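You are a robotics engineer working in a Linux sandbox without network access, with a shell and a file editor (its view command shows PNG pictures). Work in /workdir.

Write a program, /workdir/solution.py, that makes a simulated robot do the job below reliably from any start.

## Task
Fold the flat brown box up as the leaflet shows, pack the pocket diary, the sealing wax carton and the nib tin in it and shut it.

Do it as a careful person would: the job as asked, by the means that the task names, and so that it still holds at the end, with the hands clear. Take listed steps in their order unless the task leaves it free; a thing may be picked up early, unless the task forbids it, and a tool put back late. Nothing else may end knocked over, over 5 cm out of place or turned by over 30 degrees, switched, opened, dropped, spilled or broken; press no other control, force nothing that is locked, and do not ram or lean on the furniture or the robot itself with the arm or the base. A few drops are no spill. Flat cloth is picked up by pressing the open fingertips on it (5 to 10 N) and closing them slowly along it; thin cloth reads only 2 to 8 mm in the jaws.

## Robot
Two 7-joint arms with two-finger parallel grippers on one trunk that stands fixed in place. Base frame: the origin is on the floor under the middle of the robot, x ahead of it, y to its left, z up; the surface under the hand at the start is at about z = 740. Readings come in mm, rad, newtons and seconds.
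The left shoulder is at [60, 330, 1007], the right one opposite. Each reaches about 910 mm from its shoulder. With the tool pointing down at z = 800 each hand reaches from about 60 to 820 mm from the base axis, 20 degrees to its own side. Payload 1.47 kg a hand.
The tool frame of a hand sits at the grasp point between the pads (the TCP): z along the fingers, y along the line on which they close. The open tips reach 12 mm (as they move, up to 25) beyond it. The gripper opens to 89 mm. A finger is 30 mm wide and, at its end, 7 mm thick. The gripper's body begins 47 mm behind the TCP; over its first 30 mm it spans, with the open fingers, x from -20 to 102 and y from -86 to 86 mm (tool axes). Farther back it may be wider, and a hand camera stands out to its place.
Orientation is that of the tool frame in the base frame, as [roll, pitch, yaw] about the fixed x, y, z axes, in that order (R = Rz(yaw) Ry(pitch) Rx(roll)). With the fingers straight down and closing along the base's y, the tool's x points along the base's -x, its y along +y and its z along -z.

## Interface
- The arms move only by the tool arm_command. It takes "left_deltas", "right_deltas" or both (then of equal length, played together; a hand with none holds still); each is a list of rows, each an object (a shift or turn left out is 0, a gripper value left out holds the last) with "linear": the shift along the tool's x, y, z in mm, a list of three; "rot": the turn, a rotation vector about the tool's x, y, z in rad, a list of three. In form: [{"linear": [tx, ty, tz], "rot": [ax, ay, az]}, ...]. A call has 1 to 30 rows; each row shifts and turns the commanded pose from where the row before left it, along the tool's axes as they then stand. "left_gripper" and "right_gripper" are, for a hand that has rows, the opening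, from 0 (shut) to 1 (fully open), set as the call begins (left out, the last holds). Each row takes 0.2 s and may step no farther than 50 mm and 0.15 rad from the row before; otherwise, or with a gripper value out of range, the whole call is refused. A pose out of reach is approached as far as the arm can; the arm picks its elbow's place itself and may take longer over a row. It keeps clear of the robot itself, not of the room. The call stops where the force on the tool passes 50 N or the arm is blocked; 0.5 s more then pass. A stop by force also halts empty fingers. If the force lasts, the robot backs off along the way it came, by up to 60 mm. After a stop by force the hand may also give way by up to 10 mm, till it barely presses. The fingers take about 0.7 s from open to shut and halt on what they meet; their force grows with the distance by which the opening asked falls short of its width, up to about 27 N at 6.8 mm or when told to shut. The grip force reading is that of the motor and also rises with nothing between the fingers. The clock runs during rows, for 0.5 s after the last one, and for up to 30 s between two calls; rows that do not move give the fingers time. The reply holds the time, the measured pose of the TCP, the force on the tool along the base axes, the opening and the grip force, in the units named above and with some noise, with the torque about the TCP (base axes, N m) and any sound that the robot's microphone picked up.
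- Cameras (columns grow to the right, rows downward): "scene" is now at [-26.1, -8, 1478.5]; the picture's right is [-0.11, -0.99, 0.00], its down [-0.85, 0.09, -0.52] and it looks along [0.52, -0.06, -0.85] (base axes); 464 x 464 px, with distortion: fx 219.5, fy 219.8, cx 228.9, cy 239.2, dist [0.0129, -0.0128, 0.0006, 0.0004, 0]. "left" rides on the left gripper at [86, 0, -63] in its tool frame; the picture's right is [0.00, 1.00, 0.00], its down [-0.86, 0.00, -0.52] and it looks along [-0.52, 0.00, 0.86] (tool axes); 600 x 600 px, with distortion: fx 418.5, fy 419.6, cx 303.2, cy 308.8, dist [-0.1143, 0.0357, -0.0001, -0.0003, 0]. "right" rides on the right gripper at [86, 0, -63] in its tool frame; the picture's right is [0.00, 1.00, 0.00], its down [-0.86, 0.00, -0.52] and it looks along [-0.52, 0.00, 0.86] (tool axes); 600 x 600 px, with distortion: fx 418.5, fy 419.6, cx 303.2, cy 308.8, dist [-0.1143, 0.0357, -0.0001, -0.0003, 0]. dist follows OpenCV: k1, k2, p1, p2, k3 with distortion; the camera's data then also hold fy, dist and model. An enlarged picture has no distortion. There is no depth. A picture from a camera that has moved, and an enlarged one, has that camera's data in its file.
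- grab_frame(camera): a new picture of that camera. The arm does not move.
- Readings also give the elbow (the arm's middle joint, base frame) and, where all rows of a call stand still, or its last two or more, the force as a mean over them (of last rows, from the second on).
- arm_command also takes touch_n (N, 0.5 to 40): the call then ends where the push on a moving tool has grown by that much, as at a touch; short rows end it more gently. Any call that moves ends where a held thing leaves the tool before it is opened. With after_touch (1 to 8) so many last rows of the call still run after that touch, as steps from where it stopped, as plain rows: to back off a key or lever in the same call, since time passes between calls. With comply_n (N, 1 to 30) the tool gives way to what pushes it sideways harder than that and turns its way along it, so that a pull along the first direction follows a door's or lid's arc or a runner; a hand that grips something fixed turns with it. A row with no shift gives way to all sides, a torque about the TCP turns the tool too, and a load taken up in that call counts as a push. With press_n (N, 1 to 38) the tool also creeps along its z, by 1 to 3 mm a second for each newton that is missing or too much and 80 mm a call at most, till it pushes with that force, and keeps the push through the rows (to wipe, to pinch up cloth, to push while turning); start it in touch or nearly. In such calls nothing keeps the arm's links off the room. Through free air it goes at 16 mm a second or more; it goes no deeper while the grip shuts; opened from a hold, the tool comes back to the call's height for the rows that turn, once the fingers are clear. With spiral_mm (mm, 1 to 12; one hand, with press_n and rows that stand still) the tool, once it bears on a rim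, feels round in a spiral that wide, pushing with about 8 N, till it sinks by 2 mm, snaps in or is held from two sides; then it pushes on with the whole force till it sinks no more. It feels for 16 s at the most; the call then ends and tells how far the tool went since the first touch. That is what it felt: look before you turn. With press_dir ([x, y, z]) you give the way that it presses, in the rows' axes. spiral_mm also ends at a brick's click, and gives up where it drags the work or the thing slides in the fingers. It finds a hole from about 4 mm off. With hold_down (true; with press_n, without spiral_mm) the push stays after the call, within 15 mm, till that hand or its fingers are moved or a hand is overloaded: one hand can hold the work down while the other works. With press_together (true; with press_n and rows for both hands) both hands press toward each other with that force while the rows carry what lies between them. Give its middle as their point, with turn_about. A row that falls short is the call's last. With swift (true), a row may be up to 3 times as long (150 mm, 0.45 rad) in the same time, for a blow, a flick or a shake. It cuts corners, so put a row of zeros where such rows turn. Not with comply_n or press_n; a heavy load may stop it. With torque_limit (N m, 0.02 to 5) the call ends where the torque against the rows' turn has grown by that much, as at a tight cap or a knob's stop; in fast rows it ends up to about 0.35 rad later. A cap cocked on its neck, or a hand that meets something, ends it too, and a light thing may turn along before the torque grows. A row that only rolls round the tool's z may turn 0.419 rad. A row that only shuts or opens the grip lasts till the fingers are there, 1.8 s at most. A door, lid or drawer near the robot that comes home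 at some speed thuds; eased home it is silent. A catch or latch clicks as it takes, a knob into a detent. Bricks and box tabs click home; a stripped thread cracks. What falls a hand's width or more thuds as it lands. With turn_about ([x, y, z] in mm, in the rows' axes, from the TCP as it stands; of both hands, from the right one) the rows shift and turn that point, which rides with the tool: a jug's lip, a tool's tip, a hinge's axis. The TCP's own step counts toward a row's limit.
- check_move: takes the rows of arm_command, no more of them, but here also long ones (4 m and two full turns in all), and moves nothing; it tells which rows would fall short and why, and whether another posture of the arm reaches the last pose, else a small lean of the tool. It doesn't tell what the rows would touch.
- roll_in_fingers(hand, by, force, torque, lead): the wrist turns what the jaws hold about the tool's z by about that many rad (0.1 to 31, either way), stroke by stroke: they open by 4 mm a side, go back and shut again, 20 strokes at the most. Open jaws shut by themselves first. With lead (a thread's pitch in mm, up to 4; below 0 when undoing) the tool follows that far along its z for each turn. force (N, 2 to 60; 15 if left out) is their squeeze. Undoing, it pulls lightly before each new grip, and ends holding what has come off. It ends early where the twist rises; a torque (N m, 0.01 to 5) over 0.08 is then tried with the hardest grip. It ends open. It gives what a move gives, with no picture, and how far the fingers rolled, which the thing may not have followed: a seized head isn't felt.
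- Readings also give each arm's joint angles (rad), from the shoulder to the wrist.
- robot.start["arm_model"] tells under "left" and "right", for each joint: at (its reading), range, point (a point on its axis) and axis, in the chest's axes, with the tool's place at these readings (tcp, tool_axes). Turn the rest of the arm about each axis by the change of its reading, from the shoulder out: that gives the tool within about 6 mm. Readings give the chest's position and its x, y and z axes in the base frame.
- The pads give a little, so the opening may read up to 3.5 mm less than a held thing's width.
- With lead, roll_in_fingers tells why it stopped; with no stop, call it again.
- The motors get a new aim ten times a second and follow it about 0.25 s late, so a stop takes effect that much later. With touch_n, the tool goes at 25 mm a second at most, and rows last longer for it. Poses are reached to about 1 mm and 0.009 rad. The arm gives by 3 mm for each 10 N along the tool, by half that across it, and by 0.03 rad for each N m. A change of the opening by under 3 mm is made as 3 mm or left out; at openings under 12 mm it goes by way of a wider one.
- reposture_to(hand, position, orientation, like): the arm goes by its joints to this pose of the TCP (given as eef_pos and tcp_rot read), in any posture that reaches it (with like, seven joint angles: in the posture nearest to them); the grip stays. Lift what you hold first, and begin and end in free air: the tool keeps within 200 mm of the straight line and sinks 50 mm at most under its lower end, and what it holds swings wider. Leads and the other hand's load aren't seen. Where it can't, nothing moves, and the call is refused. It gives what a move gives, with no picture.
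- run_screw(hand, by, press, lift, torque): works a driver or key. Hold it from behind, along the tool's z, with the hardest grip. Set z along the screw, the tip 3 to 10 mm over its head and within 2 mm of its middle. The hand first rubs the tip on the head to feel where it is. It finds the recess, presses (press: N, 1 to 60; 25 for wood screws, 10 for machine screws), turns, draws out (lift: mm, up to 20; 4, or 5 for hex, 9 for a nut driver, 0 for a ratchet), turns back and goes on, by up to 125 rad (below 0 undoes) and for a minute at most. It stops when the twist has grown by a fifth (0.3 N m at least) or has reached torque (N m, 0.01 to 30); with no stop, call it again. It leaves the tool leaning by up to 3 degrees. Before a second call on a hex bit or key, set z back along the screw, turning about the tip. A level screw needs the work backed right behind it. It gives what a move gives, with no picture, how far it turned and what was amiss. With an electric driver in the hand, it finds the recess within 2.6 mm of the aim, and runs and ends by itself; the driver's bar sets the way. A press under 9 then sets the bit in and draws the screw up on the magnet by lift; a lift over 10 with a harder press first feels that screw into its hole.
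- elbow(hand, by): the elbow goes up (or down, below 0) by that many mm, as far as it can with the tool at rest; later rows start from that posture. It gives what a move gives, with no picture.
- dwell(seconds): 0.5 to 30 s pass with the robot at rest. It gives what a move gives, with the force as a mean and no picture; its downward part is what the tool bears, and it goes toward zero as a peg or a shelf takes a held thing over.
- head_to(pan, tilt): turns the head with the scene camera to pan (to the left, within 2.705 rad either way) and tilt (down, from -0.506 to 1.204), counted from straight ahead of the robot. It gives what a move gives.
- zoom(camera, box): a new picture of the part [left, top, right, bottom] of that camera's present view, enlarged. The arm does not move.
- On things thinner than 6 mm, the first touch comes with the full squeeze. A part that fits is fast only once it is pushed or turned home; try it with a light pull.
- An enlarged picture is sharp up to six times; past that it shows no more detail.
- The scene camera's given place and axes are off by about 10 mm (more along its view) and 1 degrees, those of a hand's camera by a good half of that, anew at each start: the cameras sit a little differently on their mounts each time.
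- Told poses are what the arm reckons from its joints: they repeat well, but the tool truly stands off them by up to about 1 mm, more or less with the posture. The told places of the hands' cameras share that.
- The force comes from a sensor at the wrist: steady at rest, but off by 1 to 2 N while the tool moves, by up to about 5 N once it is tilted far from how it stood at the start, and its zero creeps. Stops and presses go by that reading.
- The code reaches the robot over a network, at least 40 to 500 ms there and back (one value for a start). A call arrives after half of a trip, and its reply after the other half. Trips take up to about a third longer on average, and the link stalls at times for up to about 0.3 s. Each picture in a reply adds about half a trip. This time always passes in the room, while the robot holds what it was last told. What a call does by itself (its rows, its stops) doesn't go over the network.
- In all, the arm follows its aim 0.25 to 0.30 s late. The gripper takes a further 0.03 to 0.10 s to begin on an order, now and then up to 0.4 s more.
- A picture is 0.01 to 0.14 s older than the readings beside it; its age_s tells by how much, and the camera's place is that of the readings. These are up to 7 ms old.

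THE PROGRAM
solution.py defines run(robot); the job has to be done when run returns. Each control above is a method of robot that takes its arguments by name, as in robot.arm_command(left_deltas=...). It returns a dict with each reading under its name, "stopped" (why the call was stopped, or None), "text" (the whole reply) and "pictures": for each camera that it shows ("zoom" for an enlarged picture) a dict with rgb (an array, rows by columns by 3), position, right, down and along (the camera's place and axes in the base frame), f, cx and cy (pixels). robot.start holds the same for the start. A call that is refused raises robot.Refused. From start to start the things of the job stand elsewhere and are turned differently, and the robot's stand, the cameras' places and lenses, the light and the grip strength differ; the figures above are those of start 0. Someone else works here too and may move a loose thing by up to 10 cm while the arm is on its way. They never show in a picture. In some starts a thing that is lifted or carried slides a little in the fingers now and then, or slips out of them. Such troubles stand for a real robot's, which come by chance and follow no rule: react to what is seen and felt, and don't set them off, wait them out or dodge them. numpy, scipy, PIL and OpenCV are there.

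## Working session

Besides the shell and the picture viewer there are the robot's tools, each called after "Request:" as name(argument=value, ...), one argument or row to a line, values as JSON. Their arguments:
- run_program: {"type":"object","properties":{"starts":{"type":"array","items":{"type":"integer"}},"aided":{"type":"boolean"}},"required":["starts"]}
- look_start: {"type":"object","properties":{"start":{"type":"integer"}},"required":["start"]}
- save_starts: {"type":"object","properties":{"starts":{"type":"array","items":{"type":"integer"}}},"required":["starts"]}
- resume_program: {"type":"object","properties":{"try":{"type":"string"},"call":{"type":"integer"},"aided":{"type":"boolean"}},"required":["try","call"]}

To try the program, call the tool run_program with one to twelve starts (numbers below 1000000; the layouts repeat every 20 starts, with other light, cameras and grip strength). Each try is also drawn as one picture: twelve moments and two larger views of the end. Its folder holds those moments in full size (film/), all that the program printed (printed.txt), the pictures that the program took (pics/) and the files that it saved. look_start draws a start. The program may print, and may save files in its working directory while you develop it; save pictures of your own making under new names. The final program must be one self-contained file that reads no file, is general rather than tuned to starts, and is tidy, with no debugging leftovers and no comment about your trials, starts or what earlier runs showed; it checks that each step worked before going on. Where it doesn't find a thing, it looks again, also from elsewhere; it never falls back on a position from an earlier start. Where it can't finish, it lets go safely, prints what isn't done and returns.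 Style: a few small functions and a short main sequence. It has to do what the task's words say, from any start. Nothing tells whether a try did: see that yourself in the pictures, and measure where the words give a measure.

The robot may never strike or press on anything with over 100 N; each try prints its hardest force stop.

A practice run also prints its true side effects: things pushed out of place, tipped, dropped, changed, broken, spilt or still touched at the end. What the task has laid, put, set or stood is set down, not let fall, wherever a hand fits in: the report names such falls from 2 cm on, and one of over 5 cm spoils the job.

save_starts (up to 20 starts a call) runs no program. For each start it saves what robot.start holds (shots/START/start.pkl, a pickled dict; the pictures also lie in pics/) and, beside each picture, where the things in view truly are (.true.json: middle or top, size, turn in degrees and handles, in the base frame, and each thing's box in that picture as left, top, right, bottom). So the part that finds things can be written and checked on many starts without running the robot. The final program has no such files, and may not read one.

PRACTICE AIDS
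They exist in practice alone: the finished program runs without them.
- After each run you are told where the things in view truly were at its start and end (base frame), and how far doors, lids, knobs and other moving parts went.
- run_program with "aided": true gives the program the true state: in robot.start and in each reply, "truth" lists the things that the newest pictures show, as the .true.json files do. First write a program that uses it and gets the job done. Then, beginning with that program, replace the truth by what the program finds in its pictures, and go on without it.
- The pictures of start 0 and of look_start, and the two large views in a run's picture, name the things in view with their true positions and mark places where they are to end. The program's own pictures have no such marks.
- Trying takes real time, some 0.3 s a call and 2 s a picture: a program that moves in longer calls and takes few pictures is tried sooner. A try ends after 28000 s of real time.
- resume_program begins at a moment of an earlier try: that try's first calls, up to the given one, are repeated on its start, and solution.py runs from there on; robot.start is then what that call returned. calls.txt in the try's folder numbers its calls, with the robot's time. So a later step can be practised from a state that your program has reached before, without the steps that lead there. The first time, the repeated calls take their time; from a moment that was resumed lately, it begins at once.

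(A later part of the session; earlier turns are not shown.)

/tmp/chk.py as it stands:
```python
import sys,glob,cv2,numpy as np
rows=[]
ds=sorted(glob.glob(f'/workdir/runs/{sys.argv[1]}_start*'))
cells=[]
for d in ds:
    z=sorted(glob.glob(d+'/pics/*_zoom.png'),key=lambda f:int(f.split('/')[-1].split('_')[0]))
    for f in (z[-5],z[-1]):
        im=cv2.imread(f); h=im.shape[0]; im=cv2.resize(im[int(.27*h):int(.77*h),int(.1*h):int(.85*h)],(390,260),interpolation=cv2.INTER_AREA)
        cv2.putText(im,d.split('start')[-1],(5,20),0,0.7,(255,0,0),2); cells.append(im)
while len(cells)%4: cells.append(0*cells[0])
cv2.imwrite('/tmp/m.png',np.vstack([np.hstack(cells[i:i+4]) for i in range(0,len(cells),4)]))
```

View /tmp/m.png

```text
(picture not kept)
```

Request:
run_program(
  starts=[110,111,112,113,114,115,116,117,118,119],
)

```text
start 110: the program ran to its end; ended at 801 s after 542 calls; force stops 0; side effects: none; picture: runs/056_start110/film.png
truly, at the start (base frame, mm): flat brown box middle [523.0, -108.0, 741.0], turned 169.0 degrees; pocket diary middle [615.0, 181.0, 752.0], turned -88.0 degrees; flat brown box inside top [523.0, -109.0, 743.0], turned 169.0 degrees; sealing wax carton middle [540.0, 179.0, 752.0], turned -88.0 degrees; nib tin middle [471.0, 176.0, 752.0], turned -88.0 degrees; flat brown box right side middle [412.0, -86.0, 741.0], turned to 0.0 degrees (shut 90.0, open 0.0); flat brown box right back ear middle [390.0, -202.0, 741.0], turned to 0.0 degrees (shut 90.0, open 0.0); flat brown box back wall middle [500.0, -224.0, 741.0], turned to -0.0 degrees (shut 90.0, open 0.0); order tray middle [543.0, 179.0, 745.0], turned -88.0 degrees; flat brown box right front ear middle [435.0, 32.0, 741.0], turned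 to -0.0 degrees (shut 90.0, open 0.0); flat brown box front wall middle [545.0, 8.0, 741.0], turned to -0.0 degrees (shut 90.0, open 0.0); flat brown box right lid wing middle [377.0, -318.0, 741.0], turned to 0.0 degrees (shut 90.0, open 0.0); flat brown box left side middle [634.0, -129.0, 741.0], turned to 0.0 degrees (shut 90.0, open 0.0); flat brown box inner wall middle [555.0, 57.0, 741.0], turned to 0.0 degrees (shut 90.0, open 0.0); flat brown box lid middle [479.0, -335.0, 741.0], turned to 0.0 degrees (shut 90.0, open 0.0); flat brown box left back ear middle [611.0, -245.0, 741.0], turned to 0.0 degrees (shut 90.0, open 0.0)
truly, at the end (base frame, mm): flat brown box middle [418.0, -144.0, 741.0], turned 177.0 degrees; flat brown box inside top [418.0, -145.0, 743.0], turned 177.0 degrees; flat brown box left back ear middle [481.0, -240.0, 763.0], turned to 89.3 degrees (shut 90.0, open 0.0); flat brown box wall top middle [423.0, -50.0, 785.0], turned to 89.4 degrees (shut 90.0, open 0.0); flat brown box left lid wing middle [504.0, -152.0, 767.0], turned to 93.1 degrees (shut 90.0, open 0.0); flat brown box left side middle [510.0, -148.0, 763.0], turned to 89.4 degrees (shut 90.0, open 0.0); flat brown box front wall middle [423.0, -47.0, 763.0], turned to 89.3 degrees (shut 90.0, open 0.0); flat brown box lid middle [418.0, -151.0, 784.0], turned to 93.4 degrees (shut 90.0, open 0.0); order tray middle [543.0, 179.0, 745.0], turned -88.0 degrees; flat brown box lid flap middle [423.0, -58.0, 766.0], turned to 86.1 degrees (shut 90.0, open 0.0); flat brown box inner wall middle [423.0, -54.0, 763.0], turned to 89.7 degrees (shut 90.0, open 0.0); flat brown box back wall middle [413.0, -241.0, 763.0], turned to 87.1 degrees (shut 90.0, open 0.0);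 leaflet middle [841.0, -158.0, 873.0], turned -102.0 degrees; flat brown box right lid wing middle [332.0, -144.0, 767.0], turned to 92.5 degrees (shut 90.0, open 0.0); flat brown box right side middle [327.0, -139.0, 763.0], turned to 89.9 degrees (shut 90.0, open 0.0); green cloth middle [773.0, 300.0, 761.0], its own corners [[808.0, 216.0, 763.0], [681.0, 256.0, 743.0], [741.0, 276.0, 783.0], [866.0, 287.0, 741.0]], 30% lying open
truly, parts that move: flat brown box right side turns from 90 (shut) to 0 (open) degrees: 0 at the start, 0 to 140 on the way, 89.9 at the end; flat brown box right back ear turns from 90 (shut) to 0 (open) degrees: 0 at the start, -11.8 to 159.9 on the way, 89.3 at the end; flat brown box back wall turns from 90 (shut) to 0 (open) degrees: -0 at the start, -0 to 90.6 on the way, 87.1 at the end; flat brown box right front ear turns from 90 (shut) to 0 (open) degrees: -0 at the start, -11.8 to 155.8 on the way, 89.5 at the end; flat brown box front wall turns from 90 (shut) to 0 (open) degrees: -0 at the start, -0 to 91.4 on the way, 89.3 at the end; flat brown box right lid wing turns from 90 (shut) to 0 (open) degrees: 0 at the start, 0 to 165.1 on the way, 92.5 at the end; flat brown box left side turns from 90 (shut) to 0 (open) degrees: 0 at the start, 0 to 141.1 on the way, 89.4 at the end; flat brown box inner wall turns from 90 (shut) to 0 (open) degrees: 0 at the start, 0 to 107.9 on the way, 89.7 at the end
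The box is folded, packed and shut.

start 111: the program ran to its end; ended at 834 s after 543 calls; force stops 0; side effects: none; picture: runs/056_start111/film.png
truly, at the start (base frame, mm): flat brown box middle [409.0, -162.0, 741.0], turned -170.0 degrees; pocket diary middle [428.0, 184.0, 752.0], turned -142.0 degrees; flat brown box inside top [410.0, -164.0, 743.0], turned -170.0 degrees; sealing wax carton middle [382.0, 243.0, 752.0], turned -142.0 degrees; nib tin middle [339.0, 297.0, 752.0], turned -142.0 degrees; flat brown box left side middle [521.0, -142.0, 741.0], turned to 0.0 degrees (shut 90.0, open 0.0); flat brown box front wall middle [388.0, -46.0, 741.0], turned to -0.0 degrees (shut 90.0, open 0.0); flat brown box left front ear middle [499.0, -24.0, 741.0], turned to -0.0 degrees (shut 90.0, open 0.0); flat brown box wall top middle [384.0, -22.0, 741.0], turned to 0.0 degrees (shut 90.0, open 0.0); leaflet middle [688.0, -83.0, 873.0], turned -83.0 degrees; flat brown box back wall middle [430.0, -279.0, 741.0], turned to -0.0 degrees (shut 90.0, open 0.0); flat brown box right side middle [298.0, -182.0, 741.0], turned to 0.0 degrees (shut 90.0, open 0.0); order tray middle [384.0, 241.0, 745.0], turned -142.0 degrees; flat brown box inner wall middle [380.0, 3.0, 741.0], turned to 0.0 degrees (shut 90.0, open 0.0); flat brown box left back ear middle [541.0, -258.0, 741.0], turned to 0.0 degrees (shut 90.0, open 0.0); flat brown box right front ear middle [277.0, -64.0, 741.0], turned to -0.0 degrees (shut 90.0, open 0.0)
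truly, at the end (base frame, mm): flat brown box middle [422.0, -146.0, 741.0], turned 178.0 degrees; flat brown box inside top [422.0, -148.0, 743.0], turned 178.0 degrees; flat brown box left back ear middle [486.0, -242.0, 763.0], turned to 89.3 degrees (shut 90.0, open 0.0); leaflet middle [688.0, -83.0, 873.0], turned -83.0 degrees; flat brown box wall top middle [424.0, -53.0, 784.0], turned to 91.3 degrees (shut 90.0, open 0.0); flat brown box left lid wing middle [509.0, -153.0, 767.0], turned to 88.7 degrees (shut 90.0, open 0.0); flat brown box left side middle [513.0, -149.0, 763.0], turned to 89.6 degrees (shut 90.0, open 0.0); flat brown box lid middle [421.0, -153.0, 784.0], turned to 93.3 degrees (shut 90.0, open 0.0); flat brown box front wall middle [424.0, -49.0, 763.0], turned to 89.3 degrees (shut 90.0, open 0.0); flat brown box back wall middle [419.0, -244.0, 763.0], turned to 87.1 degrees (shut 90.0, open 0.0); flat brown box lid flap middle [424.0, -61.0, 766.0], turned to 86.2 degrees (shut 90.0, open 0.0); flat brown box inner wall middle [424.0, -57.0, 763.0], turned to 87.7 degrees (shut 90.0, open 0.0); flat brown box right lid wing middle [335.0, -148.0, 767.0], turned to 93.0 degrees (shut 90.0, open 0.0); order tray middle [384.0, 241.0, 745.0], turned -142.0 degrees; flat brown box right side middle [330.0, -144.0, 763.0], turned to 90.0 degrees (shut 90.0, open 0.0); green cloth middle [673.0, 300.0, 761.0], its own corners [[708.0, 216.0, 763.0], [581.0, 256.0, 743.0], [641.0, 276.0, 783.0], [766.0, 287.0, 741.0]], 30% lying open
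truly, parts that move: flat brown box left side turns from 90 (shut) to 0 (open) degrees: 0 at the start, 0 to 138.7 on the way, 89.6 at the end; flat brown box front wall turns from 90 (shut) to 0 (open) degrees: -0 at the start, -0 to 91.4 on the way, 89.3 at the end; flat brown box left front ear turns from 90 (shut) to 0 (open) degrees: -0 at the start, -9.2 to 157.9 on the way, 89.5 at the end; flat brown box wall top turns from 90 (shut) to 0 (open) degrees: 0 at the start, 0 to 97.9 on the way, 91.3 at the end; flat brown box back wall turns from 90 (shut) to 0 (open) degrees: -0 at the start, -2.4 to 90.6 on the way, 87.1 at the end; flat brown box right side turns from 90 (shut) to 0 (open) degrees: 0 at the start, 0 to 138.9 on the way, 90 at the end; flat brown box inner wall turns from 90 (shut) to 0 (open) degrees: 0 at the start, 0 to 108.8 on the way, 87.7 at the end; flat brown box left back ear turns from 90 (shut) to 0 (open) degrees: 0 at the start, -9.1 to 162.9 on the way, 89.3 at the end
The box is folded, packed and shut.

start 112: the program ran to its end; ended at 915 s after 557 calls; force stops 0; side effects: none; picture: runs/056_start112/film.png
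truly, at the start (base frame, mm): flat brown box middle [509.0, -94.0, 741.0], turned -160.0 degrees; pocket diary middle [447.0, 205.0, 752.0], turned 144.0 degrees; flat brown box inside top [509.0, -96.0, 743.0], turned -160.0 degrees; sealing wax carton middle [491.0, 265.0, 752.0], turned 144.0 degrees; nib tin middle [532.0, 321.0, 752.0], turned 144.0 degrees; flat brown box right side middle [402.0, -133.0, 741.0], turned to 0.0 degrees (shut 90.0, open 0.0); order tray middle [489.0, 263.0, 745.0], turned 144.0 degrees; flat brown box right back ear middle [443.0, -244.0, 741.0], turned to 0.0 degrees (shut 90.0, open 0.0); flat brown box right front ear middle [361.0, -20.0, 741.0], turned to -0.0 degrees (shut 90.0, open 0.0); flat brown box back wall middle [549.0, -205.0, 741.0], turned to -0.0 degrees (shut 90.0, open 0.0); flat brown box front wall middle [468.0, 17.0, 741.0], turned to -0.0 degrees (shut 90.0, open 0.0); flat brown box wall top middle [459.0, 40.0, 741.0], turned to 0.0 degrees (shut 90.0, open 0.0); flat brown box left side middle [615.0, -55.0, 741.0], turned to 0.0 degrees (shut 90.0, open 0.0); flat brown box inner wall middle [451.0, 63.0, 741.0], turned to 0.0 degrees (shut 90.0, open 0.0); flat brown box left back ear middle [655.0, -165.0, 741.0], turned to 0.0 degrees (shut 90.0, open 0.0); flat brown box left front ear middle [573.0, 58.0, 741.0], turned to -0.0 degrees (shut 90.0, open 0.0)
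truly, at the end (base frame, mm): flat brown box middle [413.0, -147.0, 741.0], turned 178.0 degrees; flat brown box inside top [413.0, -149.0, 743.0], turned 178.0 degrees; flat brown box left back ear middle [476.0, -243.0, 763.0], turned to 89.3 degrees (shut 90.0, open 0.0); flat brown box wall top middle [416.0, -54.0, 785.0], turned to 89.0 degrees (shut 90.0, open 0.0); flat brown box left lid wing middle [499.0, -155.0, 767.0], turned to 93.0 degrees (shut 90.0, open 0.0); flat brown box left side middle [504.0, -151.0, 763.0], turned to 89.8 degrees (shut 90.0, open 0.0); flat brown box lid middle [412.0, -154.0, 784.0], turned to 93.3 degrees (shut 90.0, open 0.0); flat brown box front wall middle [416.0, -50.0, 763.0], turned to 89.3 degrees (shut 90.0, open 0.0); flat brown box back wall middle [409.0, -245.0, 763.0], turned to 87.1 degrees (shut 90.0, open 0.0); flat brown box lid flap middle [416.0, -62.0, 766.0], turned to 86.2 degrees (shut 90.0, open 0.0); flat brown box inner wall middle [416.0, -58.0, 764.0], turned to 90.1 degrees (shut 90.0, open 0.0); order tray middle [489.0, 263.0, 745.0], turned 144.0 degrees; leaflet middle [831.0, -50.0, 873.0], turned -103.0 degrees; flat brown box right lid wing middle [326.0, -148.0, 767.0], turned to 91.2 degrees (shut 90.0, open 0.0); flat brown box right side middle [321.0, -144.0, 763.0], turned to 89.7 degrees (shut 90.0, open 0.0)
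truly, parts that move: flat brown box right side turns from 90 (shut) to 0 (open) degrees: 0 at the start, 0 to 137.7 on the way, 89.7 at the end; flat brown box right back ear turns from 90 (shut) to 0 (open) degrees: 0 at the start, -6.9 to 159.6 on the way, 89.3 at the end; flat brown box right front ear turns from 90 (shut) to 0 (open) degrees: -0 at the start, -6.9 to 158.1 on the way, 89.5 at the end; flat brown box back wall turns from 90 (shut) to 0 (open) degrees: -0 at the start, -0 to 90.6 on the way, 87.1 at the end; flat brown box front wall turns from 90 (shut) to 0 (open) degrees: -0 at the start, -0 to 91.5 on the way, 89.3 at the end; flat brown box wall top turns from 90 (shut) to 0 (open) degrees: 0 at the start, 0 to 97.2 on the way, 89 at the end; flat brown box left side turns from 90 (shut) to 0 (open) degrees: 0 at the start, 0 to 142.6 on the way, 89.8 at the end; flat brown box inner wall turns from 90 (shut) to 0 (open) degrees: 0 at the start, 0 to 108.9 on the way, 90.1 at the end
The box is folded, packed and shut.

start 113: the program ran to its end; ended at 854 s after 537 calls; force stops 0; side effects: none; picture: runs/056_start113/film.png
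truly, at the start (base frame, mm): flat brown box middle [429.0, -217.0, 741.0], turned 166.0 degrees; pocket diary middle [480.0, 200.0, 752.0], turned -41.0 degrees; flat brown box inside top [429.0, -219.0, 743.0], turned 166.0 degrees; sealing wax carton middle [430.0, 144.0, 752.0], turned -41.0 degrees; nib tin middle [385.0, 91.0, 752.0], turned -41.0 degrees; flat brown box left side middle [539.0, -245.0, 741.0], turned to 0.0 degrees (shut 90.0, open 0.0); flat brown box left back ear middle [510.0, -359.0, 741.0], turned to 0.0 degrees (shut 90.0, open 0.0); flat brown box back wall middle [400.0, -332.0, 741.0], turned to -0.0 degrees (shut 90.0, open 0.0); order tray middle [432.0, 146.0, 745.0], turned -41.0 degrees; flat brown box front wall middle [458.0, -103.0, 741.0], turned to -0.0 degrees (shut 90.0, open 0.0); flat brown box left front ear middle [568.0, -128.0, 741.0], turned to -0.0 degrees (shut 90.0, open 0.0); leaflet middle [744.0, -234.0, 873.0], turned -99.0 degrees; flat brown box right side middle [319.0, -190.0, 741.0], turned to 0.0 degrees (shut 90.0, open 0.0); flat brown box right back ear middle [291.0, -304.0, 741.0], turned to 0.0 degrees (shut 90.0, open 0.0); flat brown box wall top middle [464.0, -79.0, 741.0], turned to 0.0 degrees (shut 90.0, open 0.0); flat brown box left lid wing middle [473.0, -470.0, 741.0], turned to 0.0 degrees (shut 90.0, open 0.0)
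truly, at the end (base frame, mm): flat brown box middle [417.0, -193.0, 741.0], turned 180.0 degrees; flat brown box inside top [417.0, -195.0, 743.0], turned 180.0 degrees; leaflet middle [744.0, -234.0, 873.0], turned -99.0 degrees; flat brown box left lid wing middle [503.0, -198.0, 767.0], turned to 93.2 degrees (shut 90.0, open 0.0); flat brown box left side middle [508.0, -194.0, 763.0], turned to 89.8 degrees (shut 90.0, open 0.0); flat brown box lid middle [417.0, -200.0, 783.0], turned to 93.6 degrees (shut 90.0, open 0.0); flat brown box back wall middle [416.0, -291.0, 763.0], turned to 87.1 degrees (shut 90.0, open 0.0); flat brown box wall top middle [417.0, -100.0, 784.0], turned to 91.4 degrees (shut 90.0, open 0.0); order tray middle [432.0, 146.0, 745.0], turned -41.0 degrees; green cloth middle [673.0, 200.0, 761.0], its own corners [[708.0, 116.0, 763.0], [581.0, 156.0, 743.0], [641.0, 176.0, 783.0], [766.0, 187.0, 741.0]], 30% lying open; flat brown box front wall middle [417.0, -96.0, 763.0], turned to 89.3 degrees (shut 90.0, open 0.0); flat brown box inner wall middle [417.0, -104.0, 763.0], turned to 87.6 degrees (shut 90.0, open 0.0); flat brown box lid flap middle [417.0, -108.0, 765.0], turned to 85.9 degrees (shut 90.0, open 0.0); flat brown box right lid wing middle [330.0, -197.0, 767.0], turned to 91.2 degrees (shut 90.0, open 0.0); flat brown box right side middle [325.0, -193.0, 763.0], turned to 89.9 degrees (shut 90.0, open 0.0)
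truly, parts that move: flat brown box left side turns from 90 (shut) to 0 (open) degrees: 0 at the start, 0 to 141.4 on the way, 89.8 at the end; flat brown box left back ear turns from 90 (shut) to 0 (open) degrees: 0 at the start, -14.8 to 160.4 on the way, 89.3 at the end; flat brown box back wall turns from 90 (shut) to 0 (open) degrees: -0 at the start, -0 to 90.6 on the way, 87.1 at the end; flat brown box front wall turns from 90 (shut) to 0 (open) degrees: -0 at the start, -0 to 91.5 on the way, 89.3 at the end; flat brown box left front ear turns from 90 (shut) to 0 (open) degrees: -0 at the start, -14.8 to 153.6 on the way, 89.5 at the end; flat brown box right side turns from 90 (shut) to 0 (open) degrees: 0 at the start, 0 to 137.6 on the way, 89.9 at the end; flat brown box right back ear turns from 90 (shut) to 0 (open) degrees: 0 at the start, -6.7 to 161.3 on the way, 89.3 at the end; flat brown box wall top turns from 90 (shut) to 0 (open) degrees: 0 at the start, 0 to 97.5 on the way, 91.4 at the end
The box is folded, packed and shut.

start 114: the program ran to its end; ended at 979 s after 557 calls; force stops 0; side effects: none; picture: runs/056_start114/film.png
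truly, at the start (base frame, mm): flat brown box middle [449.0, -158.0, 742.0], turned 149.0 degrees; pocket diary middle [268.0, 315.0, 752.0], turned 90.0 degrees; flat brown box inside top [448.0, -159.0, 743.0], turned 149.0 degrees; sealing wax carton middle [343.0, 315.0, 752.0], turned 90.0 degrees; nib tin middle [412.0, 315.0, 752.0], turned 90.0 degrees; flat brown box right side middle [352.0, -100.0, 742.0], turned to -0.0 degrees (shut 90.0, open 0.0); order tray middle [340.0, 315.0, 745.0], turned 90.0 degrees; flat brown box right front ear middle [413.0, 3.0, 742.0], turned to -0.0 degrees (shut 90.0, open 0.0); flat brown box right back ear middle [292.0, -201.0, 741.0], turned to 0.0 degrees (shut 90.0, open 0.0); flat brown box front wall middle [509.0, -56.0, 742.0], turned to -0.0 degrees (shut 90.0, open 0.0); flat brown box back wall middle [389.0, -259.0, 742.0], turned to 0.0 degrees (shut 90.0, open 0.0); flat brown box wall top middle [522.0, -35.0, 742.0], turned to 0.0 degrees (shut 90.0, open 0.0); flat brown box inner wall middle [535.0, -14.0, 741.0], turned to 0.0 degrees (shut 90.0, open 0.0); flat brown box left side middle [546.0, -216.0, 742.0], turned to -0.0 degrees (shut 90.0, open 0.0); flat brown box left front ear middle [608.0, -112.0, 742.0], turned to -0.0 degrees (shut 90.0, open 0.0); flat brown box left back ear middle [486.0, -317.0, 741.0], turned to 0.0 degrees (shut 90.0, open 0.0)
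truly, at the end (base frame, mm): flat brown box middle [422.0, -161.0, 741.0], turned 180.0 degrees; flat brown box inside top [422.0, -163.0, 743.0], turned 180.0 degrees; flat brown box left back ear middle [489.0, -255.0, 763.0], turned to 89.3 degrees (shut 90.0, open 0.0); flat brown box left lid wing middle [508.0, -166.0, 767.0], turned to 91.7 degrees (shut 90.0, open 0.0); flat brown box left side middle [514.0, -162.0, 763.0], turned to 89.6 degrees (shut 90.0, open 0.0); flat brown box wall top middle [422.0, -68.0, 784.0], turned to 91.8 degrees (shut 90.0, open 0.0); leaflet middle [724.0, -78.0, 873.0], turned -87.0 degrees; flat brown box lid middle [422.0, -169.0, 784.0], turned to 93.4 degrees (shut 90.0, open 0.0); flat brown box back wall middle [422.0, -259.0, 763.0], turned to 87.1 degrees (shut 90.0, open 0.0); flat brown box front wall middle [422.0, -65.0, 763.0], turned to 89.3 degrees (shut 90.0, open 0.0); flat brown box lid flap middle [422.0, -76.0, 766.0], turned to 86.0 degrees (shut 90.0, open 0.0); flat brown box inner wall middle [422.0, -72.0, 763.0], turned to 87.2 degrees (shut 90.0, open 0.0); flat brown box right lid wing middle [336.0, -166.0, 767.0], turned to 92.0 degrees (shut 90.0, open 0.0); flat brown box right side middle [330.0, -161.0, 763.0], turned to 89.5 degrees (shut 90.0, open 0.0); green cloth middle [673.0, 350.0, 761.0], its own corners [[708.0, 266.0, 763.0], [582.0, 306.0, 743.0], [641.0, 326.0, 783.0], [766.0, 337.0, 741.0]], 30% lying open; order tray middle [341.0, 315.0, 745.0], turned 90.0 degrees
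truly, parts that move: flat brown box right side turns from 90 (shut) to 0 (open) degrees: -0 at the start, -0 to 139.7 on the way, 89.5 at the end; flat brown box right front ear turns from 90 (shut) to 0 (open) degrees: -0 at the start, -11.3 to 164.3 on the way, 89.5 at the end; flat brown box right back ear turns from 90 (shut) to 0 (open) degrees: 0 at the start, -11.3 to 153.8 on the way, 89.3 at the end; flat brown box front wall turns from 90 (shut) to 0 (open) degrees: -0 at the start, -0 to 91.4 on the way, 89.3 at the end; flat brown box back wall turns from 90 (shut) to 0 (open) degrees: 0 at the start, -2.3 to 90.6 on the way, 87.1 at the end; flat brown box wall top turns from 90 (shut) to 0 (open) degrees: 0 at the start, -0.1 to 97.8 on the way, 91.8 at the end; flat brown box inner wall turns from 90 (shut) to 0 (open) degrees: 0 at the start, 0 to 109 on the way, 87.2 at the end; flat brown box left side turns from 90 (shut) to 0 (open) degrees: -0 at the start, -0 to 139.6 on the way, 89.6 at the end
The box is folded, packed and shut.

start 115: the program ran to its end; ended at 827 s after 538 calls; force stops 0; side effects: none; picture: runs/056_start115/film.png
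truly, at the start (base frame, mm): flat brown box middle [504.0, -261.0, 741.0], turned 176.0 degrees; pocket diary middle [492.0, 244.0, 752.0], turned -17.0 degrees; flat brown box inside top [504.0, -262.0, 743.0], turned 176.0 degrees; sealing wax carton middle [471.0, 172.0, 752.0], turned -17.0 degrees; nib tin middle [451.0, 106.0, 752.0], turned -17.0 degrees; flat brown box right side middle [392.0, -252.0, 741.0], turned to 0.0 degrees (shut 90.0, open 0.0); flat brown box right front ear middle [401.0, -132.0, 741.0], turned to -0.0 degrees (shut 90.0, open 0.0); flat brown box front wall middle [514.0, -143.0, 741.0], turned to -0.0 degrees (shut 90.0, open 0.0); order tray middle [471.0, 175.0, 745.0], turned -17.0 degrees; flat brown box wall top middle [515.0, -118.0, 741.0], turned to 0.0 degrees (shut 90.0, open 0.0); flat brown box inner wall middle [517.0, -93.0, 741.0], turned to 0.0 degrees (shut 90.0, open 0.0); flat brown box left side middle [617.0, -269.0, 741.0], turned to 0.0 degrees (shut 90.0, open 0.0); flat brown box left front ear middle [626.0, -149.0, 741.0], turned to -0.0 degrees (shut 90.0, open 0.0); flat brown box right back ear middle [383.0, -369.0, 741.0], turned to 0.0 degrees (shut 90.0, open 0.0); flat brown box back wall middle [495.0, -378.0, 741.0], turned to -0.0 degrees (shut 90.0, open 0.0); flat brown box left back ear middle [608.0, -386.0, 741.0], turned to 0.0 degrees (shut 90.0, open 0.0)
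truly, at the end (base frame, mm): flat brown box middle [421.0, -165.0, 741.0], turned 178.0 degrees; flat brown box inside top [421.0, -167.0, 743.0], turned 178.0 degrees; flat brown box left lid wing middle [507.0, -173.0, 767.0], turned to 92.2 degrees (shut 90.0, open 0.0); flat brown box left side middle [512.0, -169.0, 763.0], turned to 89.8 degrees (shut 90.0, open 0.0); flat brown box wall top middle [425.0, -72.0, 785.0], turned to 89.4 degrees (shut 90.0, open 0.0); flat brown box lid middle [421.0, -172.0, 784.0], turned to 93.3 degrees (shut 90.0, open 0.0); flat brown box back wall middle [417.0, -263.0, 763.0], turned to 87.1 degrees (shut 90.0, open 0.0); flat brown box front wall middle [425.0, -68.0, 763.0], turned to 89.3 degrees (shut 90.0, open 0.0); order tray middle [471.0, 175.0, 745.0], turned -17.0 degrees; flat brown box lid flap middle [424.0, -80.0, 766.0], turned to 86.1 degrees (shut 90.0, open 0.0); flat brown box inner wall middle [424.0, -75.0, 763.0], turned to 89.7 degrees (shut 90.0, open 0.0); leaflet middle [793.0, -169.0, 873.0], turned -101.0 degrees; flat brown box right lid wing middle [334.0, -166.0, 767.0], turned to 91.1 degrees (shut 90.0, open 0.0); flat brown box right side middle [329.0, -161.0, 763.0], turned to 89.9 degrees (shut 90.0, open 0.0); green cloth middle [723.0, 250.0, 761.0], its own corners [[758.0, 166.0, 763.0], [631.0, 206.0, 743.0], [691.0, 226.0, 783.0], [816.0, 237.0, 741.0]], 30% lying open
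truly, parts that move: flat brown box right side turns from 90 (shut) to 0 (open) degrees: 0 at the start, 0 to 138.6 on the way, 89.9 at the end; flat brown box right front ear turns from 90 (shut) to 0 (open) degrees: -0 at the start, -8.9 to 154.4 on the way, 89.5 at the end; flat brown box front wall turns from 90 (shut) to 0 (open) degrees: -0 at the start, -0 to 91.5 on the way, 89.3 at the end; flat brown box wall top turns from 90 (shut) to 0 (open) degrees: 0 at the start, 0 to 94 on the way, 89.4 at the end; flat brown box inner wall turns from 90 (shut) to 0 (open) degrees: 0 at the start, 0 to 108.5 on the way, 89.7 at the end; flat brown box left side turns from 90 (shut) to 0 (open) degrees: 0 at the start, 0 to 141 on the way, 89.8 at the end; flat brown box left front ear turns from 90 (shut) to 0 (open) degrees: -0 at the start, -13.9 to 162.5 on the way, 89.5 at the end; flat brown box right back ear turns from 90 (shut) to 0 (open) degrees: 0 at the start, -8.9 to 155.5 on the way, 89.3 at the end
The box is folded, packed and shut.

start 116: the program ran to its end; ended at 923 s after 538 calls; force stops 0; side effects: none; picture: runs/056_start116/film.png
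truly, at the start (base frame, mm): flat brown box middle [413.0, -134.0, 741.0], turned 156.0 degrees; pocket diary middle [371.0, 321.0, 752.0], turned 39.0 degrees; flat brown box inside top [413.0, -135.0, 743.0], turned 156.0 degrees; sealing wax carton middle [418.0, 263.0, 752.0], turned 39.0 degrees; nib tin middle [461.0, 209.0, 752.0], turned 39.0 degrees; flat brown box front wall middle [461.0, -26.0, 741.0], turned to -0.0 degrees (shut 90.0, open 0.0); flat brown box wall top middle [471.0, -3.0, 741.0], turned to 0.0 degrees (shut 90.0, open 0.0); flat brown box inner wall middle [481.0, 20.0, 741.0], turned to 0.0 degrees (shut 90.0, open 0.0); flat brown box left front ear middle [565.0, -69.0, 741.0], turned to -0.0 degrees (shut 90.0, open 0.0); flat brown box left side middle [517.0, -180.0, 741.0], turned to 0.0 degrees (shut 90.0, open 0.0); flat brown box right front ear middle [359.0, 22.0, 741.0], turned to -0.0 degrees (shut 90.0, open 0.0); flat brown box right side middle [310.0, -88.0, 741.0], turned to 0.0 degrees (shut 90.0, open 0.0); order tray middle [416.0, 265.0, 745.0], turned 39.0 degrees; flat brown box back wall middle [365.0, -242.0, 741.0], turned to -0.0 degrees (shut 90.0, open 0.0); leaflet middle [727.0, -107.0, 873.0], turned -80.0 degrees; flat brown box left back ear middle [469.0, -287.0, 741.0], turned to 0.0 degrees (shut 90.0, open 0.0)
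truly, at the end (base frame, mm): flat brown box middle [429.0, -150.0, 741.0], turned 177.0 degrees; flat brown box inside top [429.0, -152.0, 743.0], turned 177.0 degrees; flat brown box left back ear middle [490.0, -247.0, 763.0], turned to 89.3 degrees (shut 90.0, open 0.0); flat brown box wall top middle [434.0, -56.0, 784.0], turned to 91.9 degrees (shut 90.0, open 0.0); flat brown box left lid wing middle [514.0, -159.0, 767.0], turned to 93.0 degrees (shut 90.0, open 0.0); flat brown box left side middle [520.0, -155.0, 763.0], turned to 89.6 degrees (shut 90.0, open 0.0); flat brown box lid middle [428.0, -157.0, 784.0], turned to 93.3 degrees (shut 90.0, open 0.0); leaflet middle [727.0, -107.0, 873.0], turned -80.0 degrees; flat brown box front wall middle [434.0, -53.0, 763.0], turned to 89.3 degrees (shut 90.0, open 0.0); flat brown box back wall middle [423.0, -247.0, 763.0], turned to 87.1 degrees (shut 90.0, open 0.0); flat brown box lid flap middle [433.0, -65.0, 766.0], turned to 86.2 degrees (shut 90.0, open 0.0); flat brown box inner wall middle [434.0, -60.0, 763.0], turned to 87.2 degrees (shut 90.0, open 0.0); flat brown box right lid wing middle [342.0, -149.0, 767.0], turned to 92.6 degrees (shut 90.0, open 0.0); flat brown box right side middle [337.0, -145.0, 763.0], turned to 90.0 degrees (shut 90.0, open 0.0); order tray middle [417.0, 264.0, 745.0], turned 39.0 degrees; green cloth middle [673.0, 300.0, 761.0], its own corners [[708.0, 216.0, 763.0], [581.0, 256.0, 743.0], [641.0, 276.0, 783.0], [766.0, 287.0, 741.0]], 30% lying open
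truly, parts that move: flat brown box front wall turns from 90 (shut) to 0 (open) degrees: -0 at the start, -0 to 91.4 on the way, 89.3 at the end; flat brown box wall top turns from 90 (shut) to 0 (open) degrees: 0 at the start, 0 to 97.9 on the way, 91.9 at the end; flat brown box inner wall turns from 90 (shut) to 0 (open) degrees: 0 at the start, 0 to 104.8 on the way, 87.2 at the end; flat brown box left front ear turns from 90 (shut) to 0 (open) degrees: -0 at the start, -12.6 to 160.4 on the way, 89.5 at the end; flat brown box left side turns from 90 (shut) to 0 (open) degrees: 0 at the start, 0 to 140.4 on the way, 89.6 at the end; flat brown box right front ear turns from 90 (shut) to 0 (open) degrees: -0 at the start, -14.1 to 160.3 on the way, 89.5 at the end; flat brown box right side turns from 90 (shut) to 0 (open) degrees: 0 at the start, 0 to 141.1 on the way, 90 at the end; flat brown box back wall turns from 90 (shut) to 0 (open) degrees: -0 at the start, -2.3 to 90.6 on the way, 87.1 at the end
Letting go and looking again: something is in the way of the fingers at the sealing wax carton
The box is folded, packed and shut.

start 117: the program ran to its end; ended at 940 s after 569 calls; force stops 0; side effects: none; picture: runs/056_start117/film.png
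truly, at the start (base frame, mm): flat brown box middle [551.0, -149.0, 741.0], turned 164.0 degrees; pocket diary middle [405.0, 226.0, 752.0], turned 72.0 degrees; flat brown box inside top [550.0, -151.0, 743.0], turned 164.0 degrees; sealing wax carton middle [476.0, 203.0, 752.0], turned 72.0 degrees; nib tin middle [542.0, 181.0, 752.0], turned 72.0 degrees; order tray middle [473.0, 204.0, 745.0], turned 72.0 degrees; flat brown box right side middle [442.0, -117.0, 741.0], turned to 0.0 degrees (shut 90.0, open 0.0); green cloth middle [773.0, 300.0, 761.0], its own corners [[808.0, 216.0, 763.0], [681.0, 256.0, 743.0], [741.0, 276.0, 783.0], [866.0, 287.0, 741.0]], 30% lying open; flat brown box right back ear middle [409.0, -230.0, 741.0], turned to 0.0 degrees (shut 90.0, open 0.0); flat brown box right front ear middle [476.0, -2.0, 741.0], turned to -0.0 degrees (shut 90.0, open 0.0); flat brown box front wall middle [583.0, -35.0, 741.0], turned to -0.0 degrees (shut 90.0, open 0.0); flat brown box back wall middle [518.0, -263.0, 741.0], turned to -0.0 degrees (shut 90.0, open 0.0); flat brown box wall top middle [590.0, -11.0, 741.0], turned to 0.0 degrees (shut 90.0, open 0.0); flat brown box inner wall middle [597.0, 12.0, 741.0], turned to 0.0 degrees (shut 90.0, open 0.0); flat brown box left side middle [659.0, -180.0, 741.0], turned to 0.0 degrees (shut 90.0, open 0.0); flat brown box right lid wing middle [386.0, -345.0, 741.0], turned to 0.0 degrees (shut 90.0, open 0.0)
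truly, at the end (base frame, mm): flat brown box middle [422.0, -146.0, 741.0], turned 178.0 degrees; flat brown box inside top [422.0, -147.0, 743.0], turned 178.0 degrees; flat brown box left back ear middle [485.0, -241.0, 763.0], turned to 89.3 degrees (shut 90.0, open 0.0); flat brown box wall top middle [425.0, -52.0, 784.0], turned to 91.3 degrees (shut 90.0, open 0.0); flat brown box left lid wing middle [508.0, -153.0, 767.0], turned to 92.8 degrees (shut 90.0, open 0.0); flat brown box left side middle [513.0, -149.0, 763.0], turned to 90.1 degrees (shut 90.0, open 0.0); flat brown box lid middle [421.0, -153.0, 784.0], turned to 93.2 degrees (shut 90.0, open 0.0); flat brown box front wall middle [425.0, -49.0, 763.0], turned to 89.3 degrees (shut 90.0, open 0.0); flat brown box back wall middle [418.0, -243.0, 763.0], turned to 87.1 degrees (shut 90.0, open 0.0); flat brown box lid flap middle [425.0, -60.0, 766.0], turned to 86.2 degrees (shut 90.0, open 0.0); flat brown box inner wall middle [425.0, -56.0, 763.0], turned to 87.7 degrees (shut 90.0, open 0.0); order tray middle [473.0, 204.0, 745.0], turned 72.0 degrees; flat brown box right front ear middle [361.0, -50.0, 763.0], turned to 89.5 degrees (shut 90.0, open 0.0); leaflet middle [818.0, -166.0, 873.0], turned -91.0 degrees; flat brown box right lid wing middle [335.0, -147.0, 767.0], turned to 93.0 degrees (shut 90.0, open 0.0); flat brown box right side middle [330.0, -142.0, 763.0], turned to 89.9 degrees (shut 90.0, open 0.0)
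truly, parts that move: flat brown box right side turns from 90 (shut) to 0 (open) degrees: 0 at the start, 0 to 139.1 on the way, 89.9 at the end; flat brown box right back ear turns from 90 (shut) to 0 (open) degrees: 0 at the start, -9.9 to 155.9 on the way, 89.3 at the end; flat brown box right front ear turns from 90 (shut) to 0 (open) degrees: -0 at the start, -9.9 to 156.5 on the way, 89.5 at the end; flat brown box front wall turns from 90 (shut) to 0 (open) degrees: -0 at the start, -0 to 91.4 on the way, 89.3 at the end; flat brown box back wall turns from 90 (shut) to 0 (open) degrees: -0 at the start, -2.3 to 90.6 on the way, 87.1 at the end; flat brown box wall top turns from 90 (shut) to 0 (open) degrees: 0 at the start, 0 to 97.2 on the way, 91.3 at the end; flat brown box inner wall turns from 90 (shut) to 0 (open) degrees: 0 at the start, 0 to 108.8 on the way, 87.7 at the end; flat brown box left side turns from 90 (shut) to 0 (open) degrees: 0 at the start, 0 to 139.9 on the way, 90.1 at the end
Letting go and looking again: the sealing wax carton has been moved
The box is folded, packed and shut.

start 118: the program ran to its end; ended at 911 s after 554 calls; force stops 0; side effects: none; picture: runs/056_start118/film.png
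truly, at the start (base frame, mm): flat brown box middle [585.0, -264.0, 741.0], turned -167.0 degrees; pocket diary middle [515.0, 133.0, 752.0], turned 140.0 degrees; flat brown box inside top [585.0, -266.0, 743.0], turned -167.0 degrees; sealing wax carton middle [563.0, 190.0, 752.0], turned 140.0 degrees; nib tin middle [608.0, 243.0, 752.0], turned 140.0 degrees; flat brown box right front ear middle [448.0, -172.0, 741.0], turned to -0.0 degrees (shut 90.0, open 0.0); flat brown box right side middle [474.0, -289.0, 741.0], turned to 0.0 degrees (shut 90.0, open 0.0); flat brown box front wall middle [558.0, -149.0, 741.0], turned to -0.0 degrees (shut 90.0, open 0.0); flat brown box wall top middle [553.0, -125.0, 741.0], turned to 0.0 degrees (shut 90.0, open 0.0); flat brown box inner wall middle [548.0, -101.0, 741.0], turned to 0.0 degrees (shut 90.0, open 0.0); flat brown box right back ear middle [501.0, -404.0, 741.0], turned to 0.0 degrees (shut 90.0, open 0.0); flat brown box left front ear middle [668.0, -122.0, 741.0], turned to -0.0 degrees (shut 90.0, open 0.0); flat brown box back wall middle [611.0, -380.0, 741.0], turned to -0.0 degrees (shut 90.0, open 0.0); flat brown box left side middle [695.0, -239.0, 741.0], turned to 0.0 degrees (shut 90.0, open 0.0); order tray middle [561.0, 188.0, 745.0], turned 140.0 degrees; flat brown box left back ear middle [721.0, -354.0, 741.0], turned to 0.0 degrees (shut 90.0, open 0.0)
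truly, at the end (base frame, mm): flat brown box middle [469.0, -168.0, 741.0], turned 178.0 degrees; flat brown box inside top [468.0, -169.0, 743.0], turned 178.0 degrees; flat brown box lid middle [468.0, -175.0, 784.0], turned to 93.4 degrees (shut 90.0, open 0.0); flat brown box wall top middle [471.0, -74.0, 785.0], turned to 89.3 degrees (shut 90.0, open 0.0); flat brown box left lid wing middle [555.0, -175.0, 767.0], turned to 92.5 degrees (shut 90.0, open 0.0); flat brown box left side middle [560.0, -170.0, 763.0], turned to 89.5 degrees (shut 90.0, open 0.0); flat brown box back wall middle [466.0, -265.0, 763.0], turned to 87.1 degrees (shut 90.0, open 0.0); flat brown box front wall middle [471.0, -71.0, 763.0], turned to 89.3 degrees (shut 90.0, open 0.0); flat brown box lid flap middle [471.0, -83.0, 766.0], turned to 86.1 degrees (shut 90.0, open 0.0); flat brown box inner wall middle [471.0, -78.0, 763.0], turned to 89.8 degrees (shut 90.0, open 0.0); order tray middle [561.0, 188.0, 745.0], turned 140.0 degrees; flat brown box right lid wing middle [383.0, -170.0, 767.0], turned to 94.7 degrees (shut 90.0, open 0.0); flat brown box right side middle [377.0, -165.0, 763.0], turned to 89.9 degrees (shut 90.0, open 0.0); leaflet middle [895.0, -277.0, 873.0], turned -80.0 degrees; green cloth middle [823.0, 250.0, 761.0], its own corners [[858.0, 165.0, 763.0], [731.0, 206.0, 743.0], [791.0, 226.0, 783.0], [916.0, 237.0, 741.0]], 30% lying open
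truly, parts that move: flat brown box right front ear turns from 90 (shut) to 0 (open) degrees: -0 at the start, -8.7 to 155.3 on the way, 89.5 at the end; flat brown box right side turns from 90 (shut) to 0 (open) degrees: 0 at the start, 0 to 138.5 on the way, 89.9 at the end; flat brown box front wall turns from 90 (shut) to 0 (open) degrees: -0 at the start, -0 to 91.5 on the way, 89.3 at the end; flat brown box wall top turns from 90 (shut) to 0 (open) degrees: 0 at the start, -0.1 to 97.7 on the way, 89.3 at the end; flat brown box inner wall turns from 90 (shut) to 0 (open) degrees: 0 at the start, 0 to 108.9 on the way, 89.8 at the end; flat brown box right back ear turns from 90 (shut) to 0 (open) degrees: 0 at the start, -8.7 to 158.1 on the way, 89.3 at the end; flat brown box left front ear turns from 90 (shut) to 0 (open) degrees: -0 at the start, -10 to 158.8 on the way, 89.5 at the end; flat brown box back wall turns from 90 (shut) to 0 (open) degrees: -0 at the start, -2.4 to 90.6 on the way, 87.1 at the end
The box is folded, packed and shut.

start 119: the program ran to its end; ended at 819 s after 539 calls; force stops 0; side effects: none; picture: runs/056_start119/film.png
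truly, at the start (base frame, mm): flat brown box middle [420.0, -126.0, 741.0], turned 177.0 degrees; pocket diary middle [342.0, 218.0, 752.0], turned 92.0 degrees; flat brown box inside top [420.0, -128.0, 743.0], turned 177.0 degrees; sealing wax carton middle [417.0, 220.0, 752.0], turned 92.0 degrees; nib tin middle [486.0, 222.0, 752.0], turned 92.0 degrees; order tray middle [414.0, 220.0, 745.0], turned 92.0 degrees; flat brown box right side middle [307.0, -121.0, 741.0], turned to 0.0 degrees (shut 90.0, open 0.0); flat brown box front wall middle [426.0, -8.0, 741.0], turned to -0.0 degrees (shut 90.0, open 0.0); flat brown box right front ear middle [314.0, 0.0, 741.0], turned to -0.0 degrees (shut 90.0, open 0.0); flat brown box wall top middle [428.0, 17.0, 741.0], turned to 0.0 degrees (shut 90.0, open 0.0); flat brown box inner wall middle [429.0, 41.0, 741.0], turned to 0.0 degrees (shut 90.0, open 0.0); flat brown box left side middle [533.0, -132.0, 741.0], turned to 0.0 degrees (shut 90.0, open 0.0); flat brown box back wall middle [415.0, -244.0, 741.0], turned to -0.0 degrees (shut 90.0, open 0.0); flat brown box right back ear middle [302.0, -238.0, 741.0], turned to 0.0 degrees (shut 90.0, open 0.0); flat brown box left front ear middle [539.0, -12.0, 741.0], turned to -0.0 degrees (shut 90.0, open 0.0); flat brown box left back ear middle [527.0, -249.0, 741.0], turned to 0.0 degrees (shut 90.0, open 0.0)
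truly, at the end (base frame, mm): flat brown box middle [425.0, -145.0, 741.0], turned -179.0 degrees; flat brown box inside top [425.0, -147.0, 743.0], turned -179.0 degrees; leaflet middle [713.0, -32.0, 873.0], turned -91.0 degrees; flat brown box left back ear middle [493.0, -238.0, 763.0], turned to 89.3 degrees (shut 90.0, open 0.0); flat brown box wall top middle [423.0, -52.0, 785.0], turned to 89.5 degrees (shut 90.0, open 0.0); flat brown box left lid wing middle [511.0, -148.0, 767.0], turned to 91.6 degrees (shut 90.0, open 0.0); flat brown box left side middle [516.0, -144.0, 763.0], turned to 89.6 degrees (shut 90.0, open 0.0); flat brown box lid middle [425.0, -152.0, 784.0], turned to 93.2 degrees (shut 90.0, open 0.0); flat brown box back wall middle [426.0, -243.0, 763.0], turned to 87.1 degrees (shut 90.0, open 0.0); flat brown box front wall middle [423.0, -48.0, 763.0], turned to 89.3 degrees (shut 90.0, open 0.0); flat brown box lid flap middle [424.0, -60.0, 766.0], turned to 86.2 degrees (shut 90.0, open 0.0); flat brown box inner wall middle [424.0, -55.0, 763.0], turned to 89.5 degrees (shut 90.0, open 0.0); order tray middle [415.0, 220.0, 745.0], turned 92.0 degrees; flat brown box right lid wing middle [339.0, -151.0, 767.0], turned to 93.5 degrees (shut 90.0, open 0.0); flat brown box right side middle [333.0, -146.0, 763.0], turned to 89.8 degrees (shut 90.0, open 0.0); green cloth middle [673.0, 350.0, 761.0], its own corners [[708.0, 266.0, 763.0], [581.0, 306.0, 743.0], [641.0, 326.0, 783.0], [766.0, 337.0, 741.0]], 30% lying open
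truly, parts that move: flat brown box right side turns from 90 (shut) to 0 (open) degrees: 0 at the start, 0 to 138.4 on the way, 89.8 at the end; flat brown box front wall turns from 90 (shut) to 0 (open) degrees: -0 at the start, -0 to 91.5 on the way, 89.3 at the end; flat brown box right front ear turns from 90 (shut) to 0 (open) degrees: -0 at the start, -8.4 to 157.3 on the way, 89.5 at the end; flat brown box wall top turns from 90 (shut) to 0 (open) degrees: 0 at the start, 0 to 97.7 on the way, 89.5 at the end; flat brown box inner wall turns from 90 (shut) to 0 (open) degrees: 0 at the start, 0 to 108 on the way, 89.5 at the end; flat brown box left side turns from 90 (shut) to 0 (open) degrees: 0 at the start, 0 to 140.8 on the way, 89.6 at the end; flat brown box back wall turns from 90 (shut) to 0 (open) degrees: -0 at the start, -2.4 to 90.6 on the way, 87.1 at the end; flat brown box right back ear turns from 90 (shut) to 0 (open) degrees: 0 at the start, -8.3 to 157.2 on the way, 89.3 at the end
Letting go and looking again: what was held has slipped out of the fingers
The box is folded, packed and shut.
```

```bash
cd /workdir && python3 /tmp/chk.py 056; md5sum solution.py runs/055_start100/solution.py runs/056_start119/solution.py; for s in 116 117 119; do echo == $s; cat runs/056_start$s/printed.txt; done; diff <(awk '{print $4}' runs/056_start115/calls.txt | tr '\n' ' ' | fold -w 100000 | wc -w) <(echo) | head -2; head -3 runs/056_start119/calls.txt; grep -n -i "left the tool\|stopp" runs/056_start119/calls.txt | head
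```

```text
1485c8d3a73cac67ac700873251acb67  solution.py
1485c8d3a73cac67ac700873251acb67  runs/055_start100/solution.py
1485c8d3a73cac67ac700873251acb67  runs/056_start119/solution.py
== 116
Letting go and looking again: something is in the way of the fingers at the sealing wax carton
The box is folded, packed and shut.
== 117
Letting go and looking again: the sealing wax carton has been moved
The box is folded, packed and shut.
== 119
Letting go and looking again: what was held has slipped out of the fingers
The box is folded, packed and shut.
1c1
< 538
1 4.2 s reposture_to
2 8.5 s reposture_to
3 9.4 s arm_command
```

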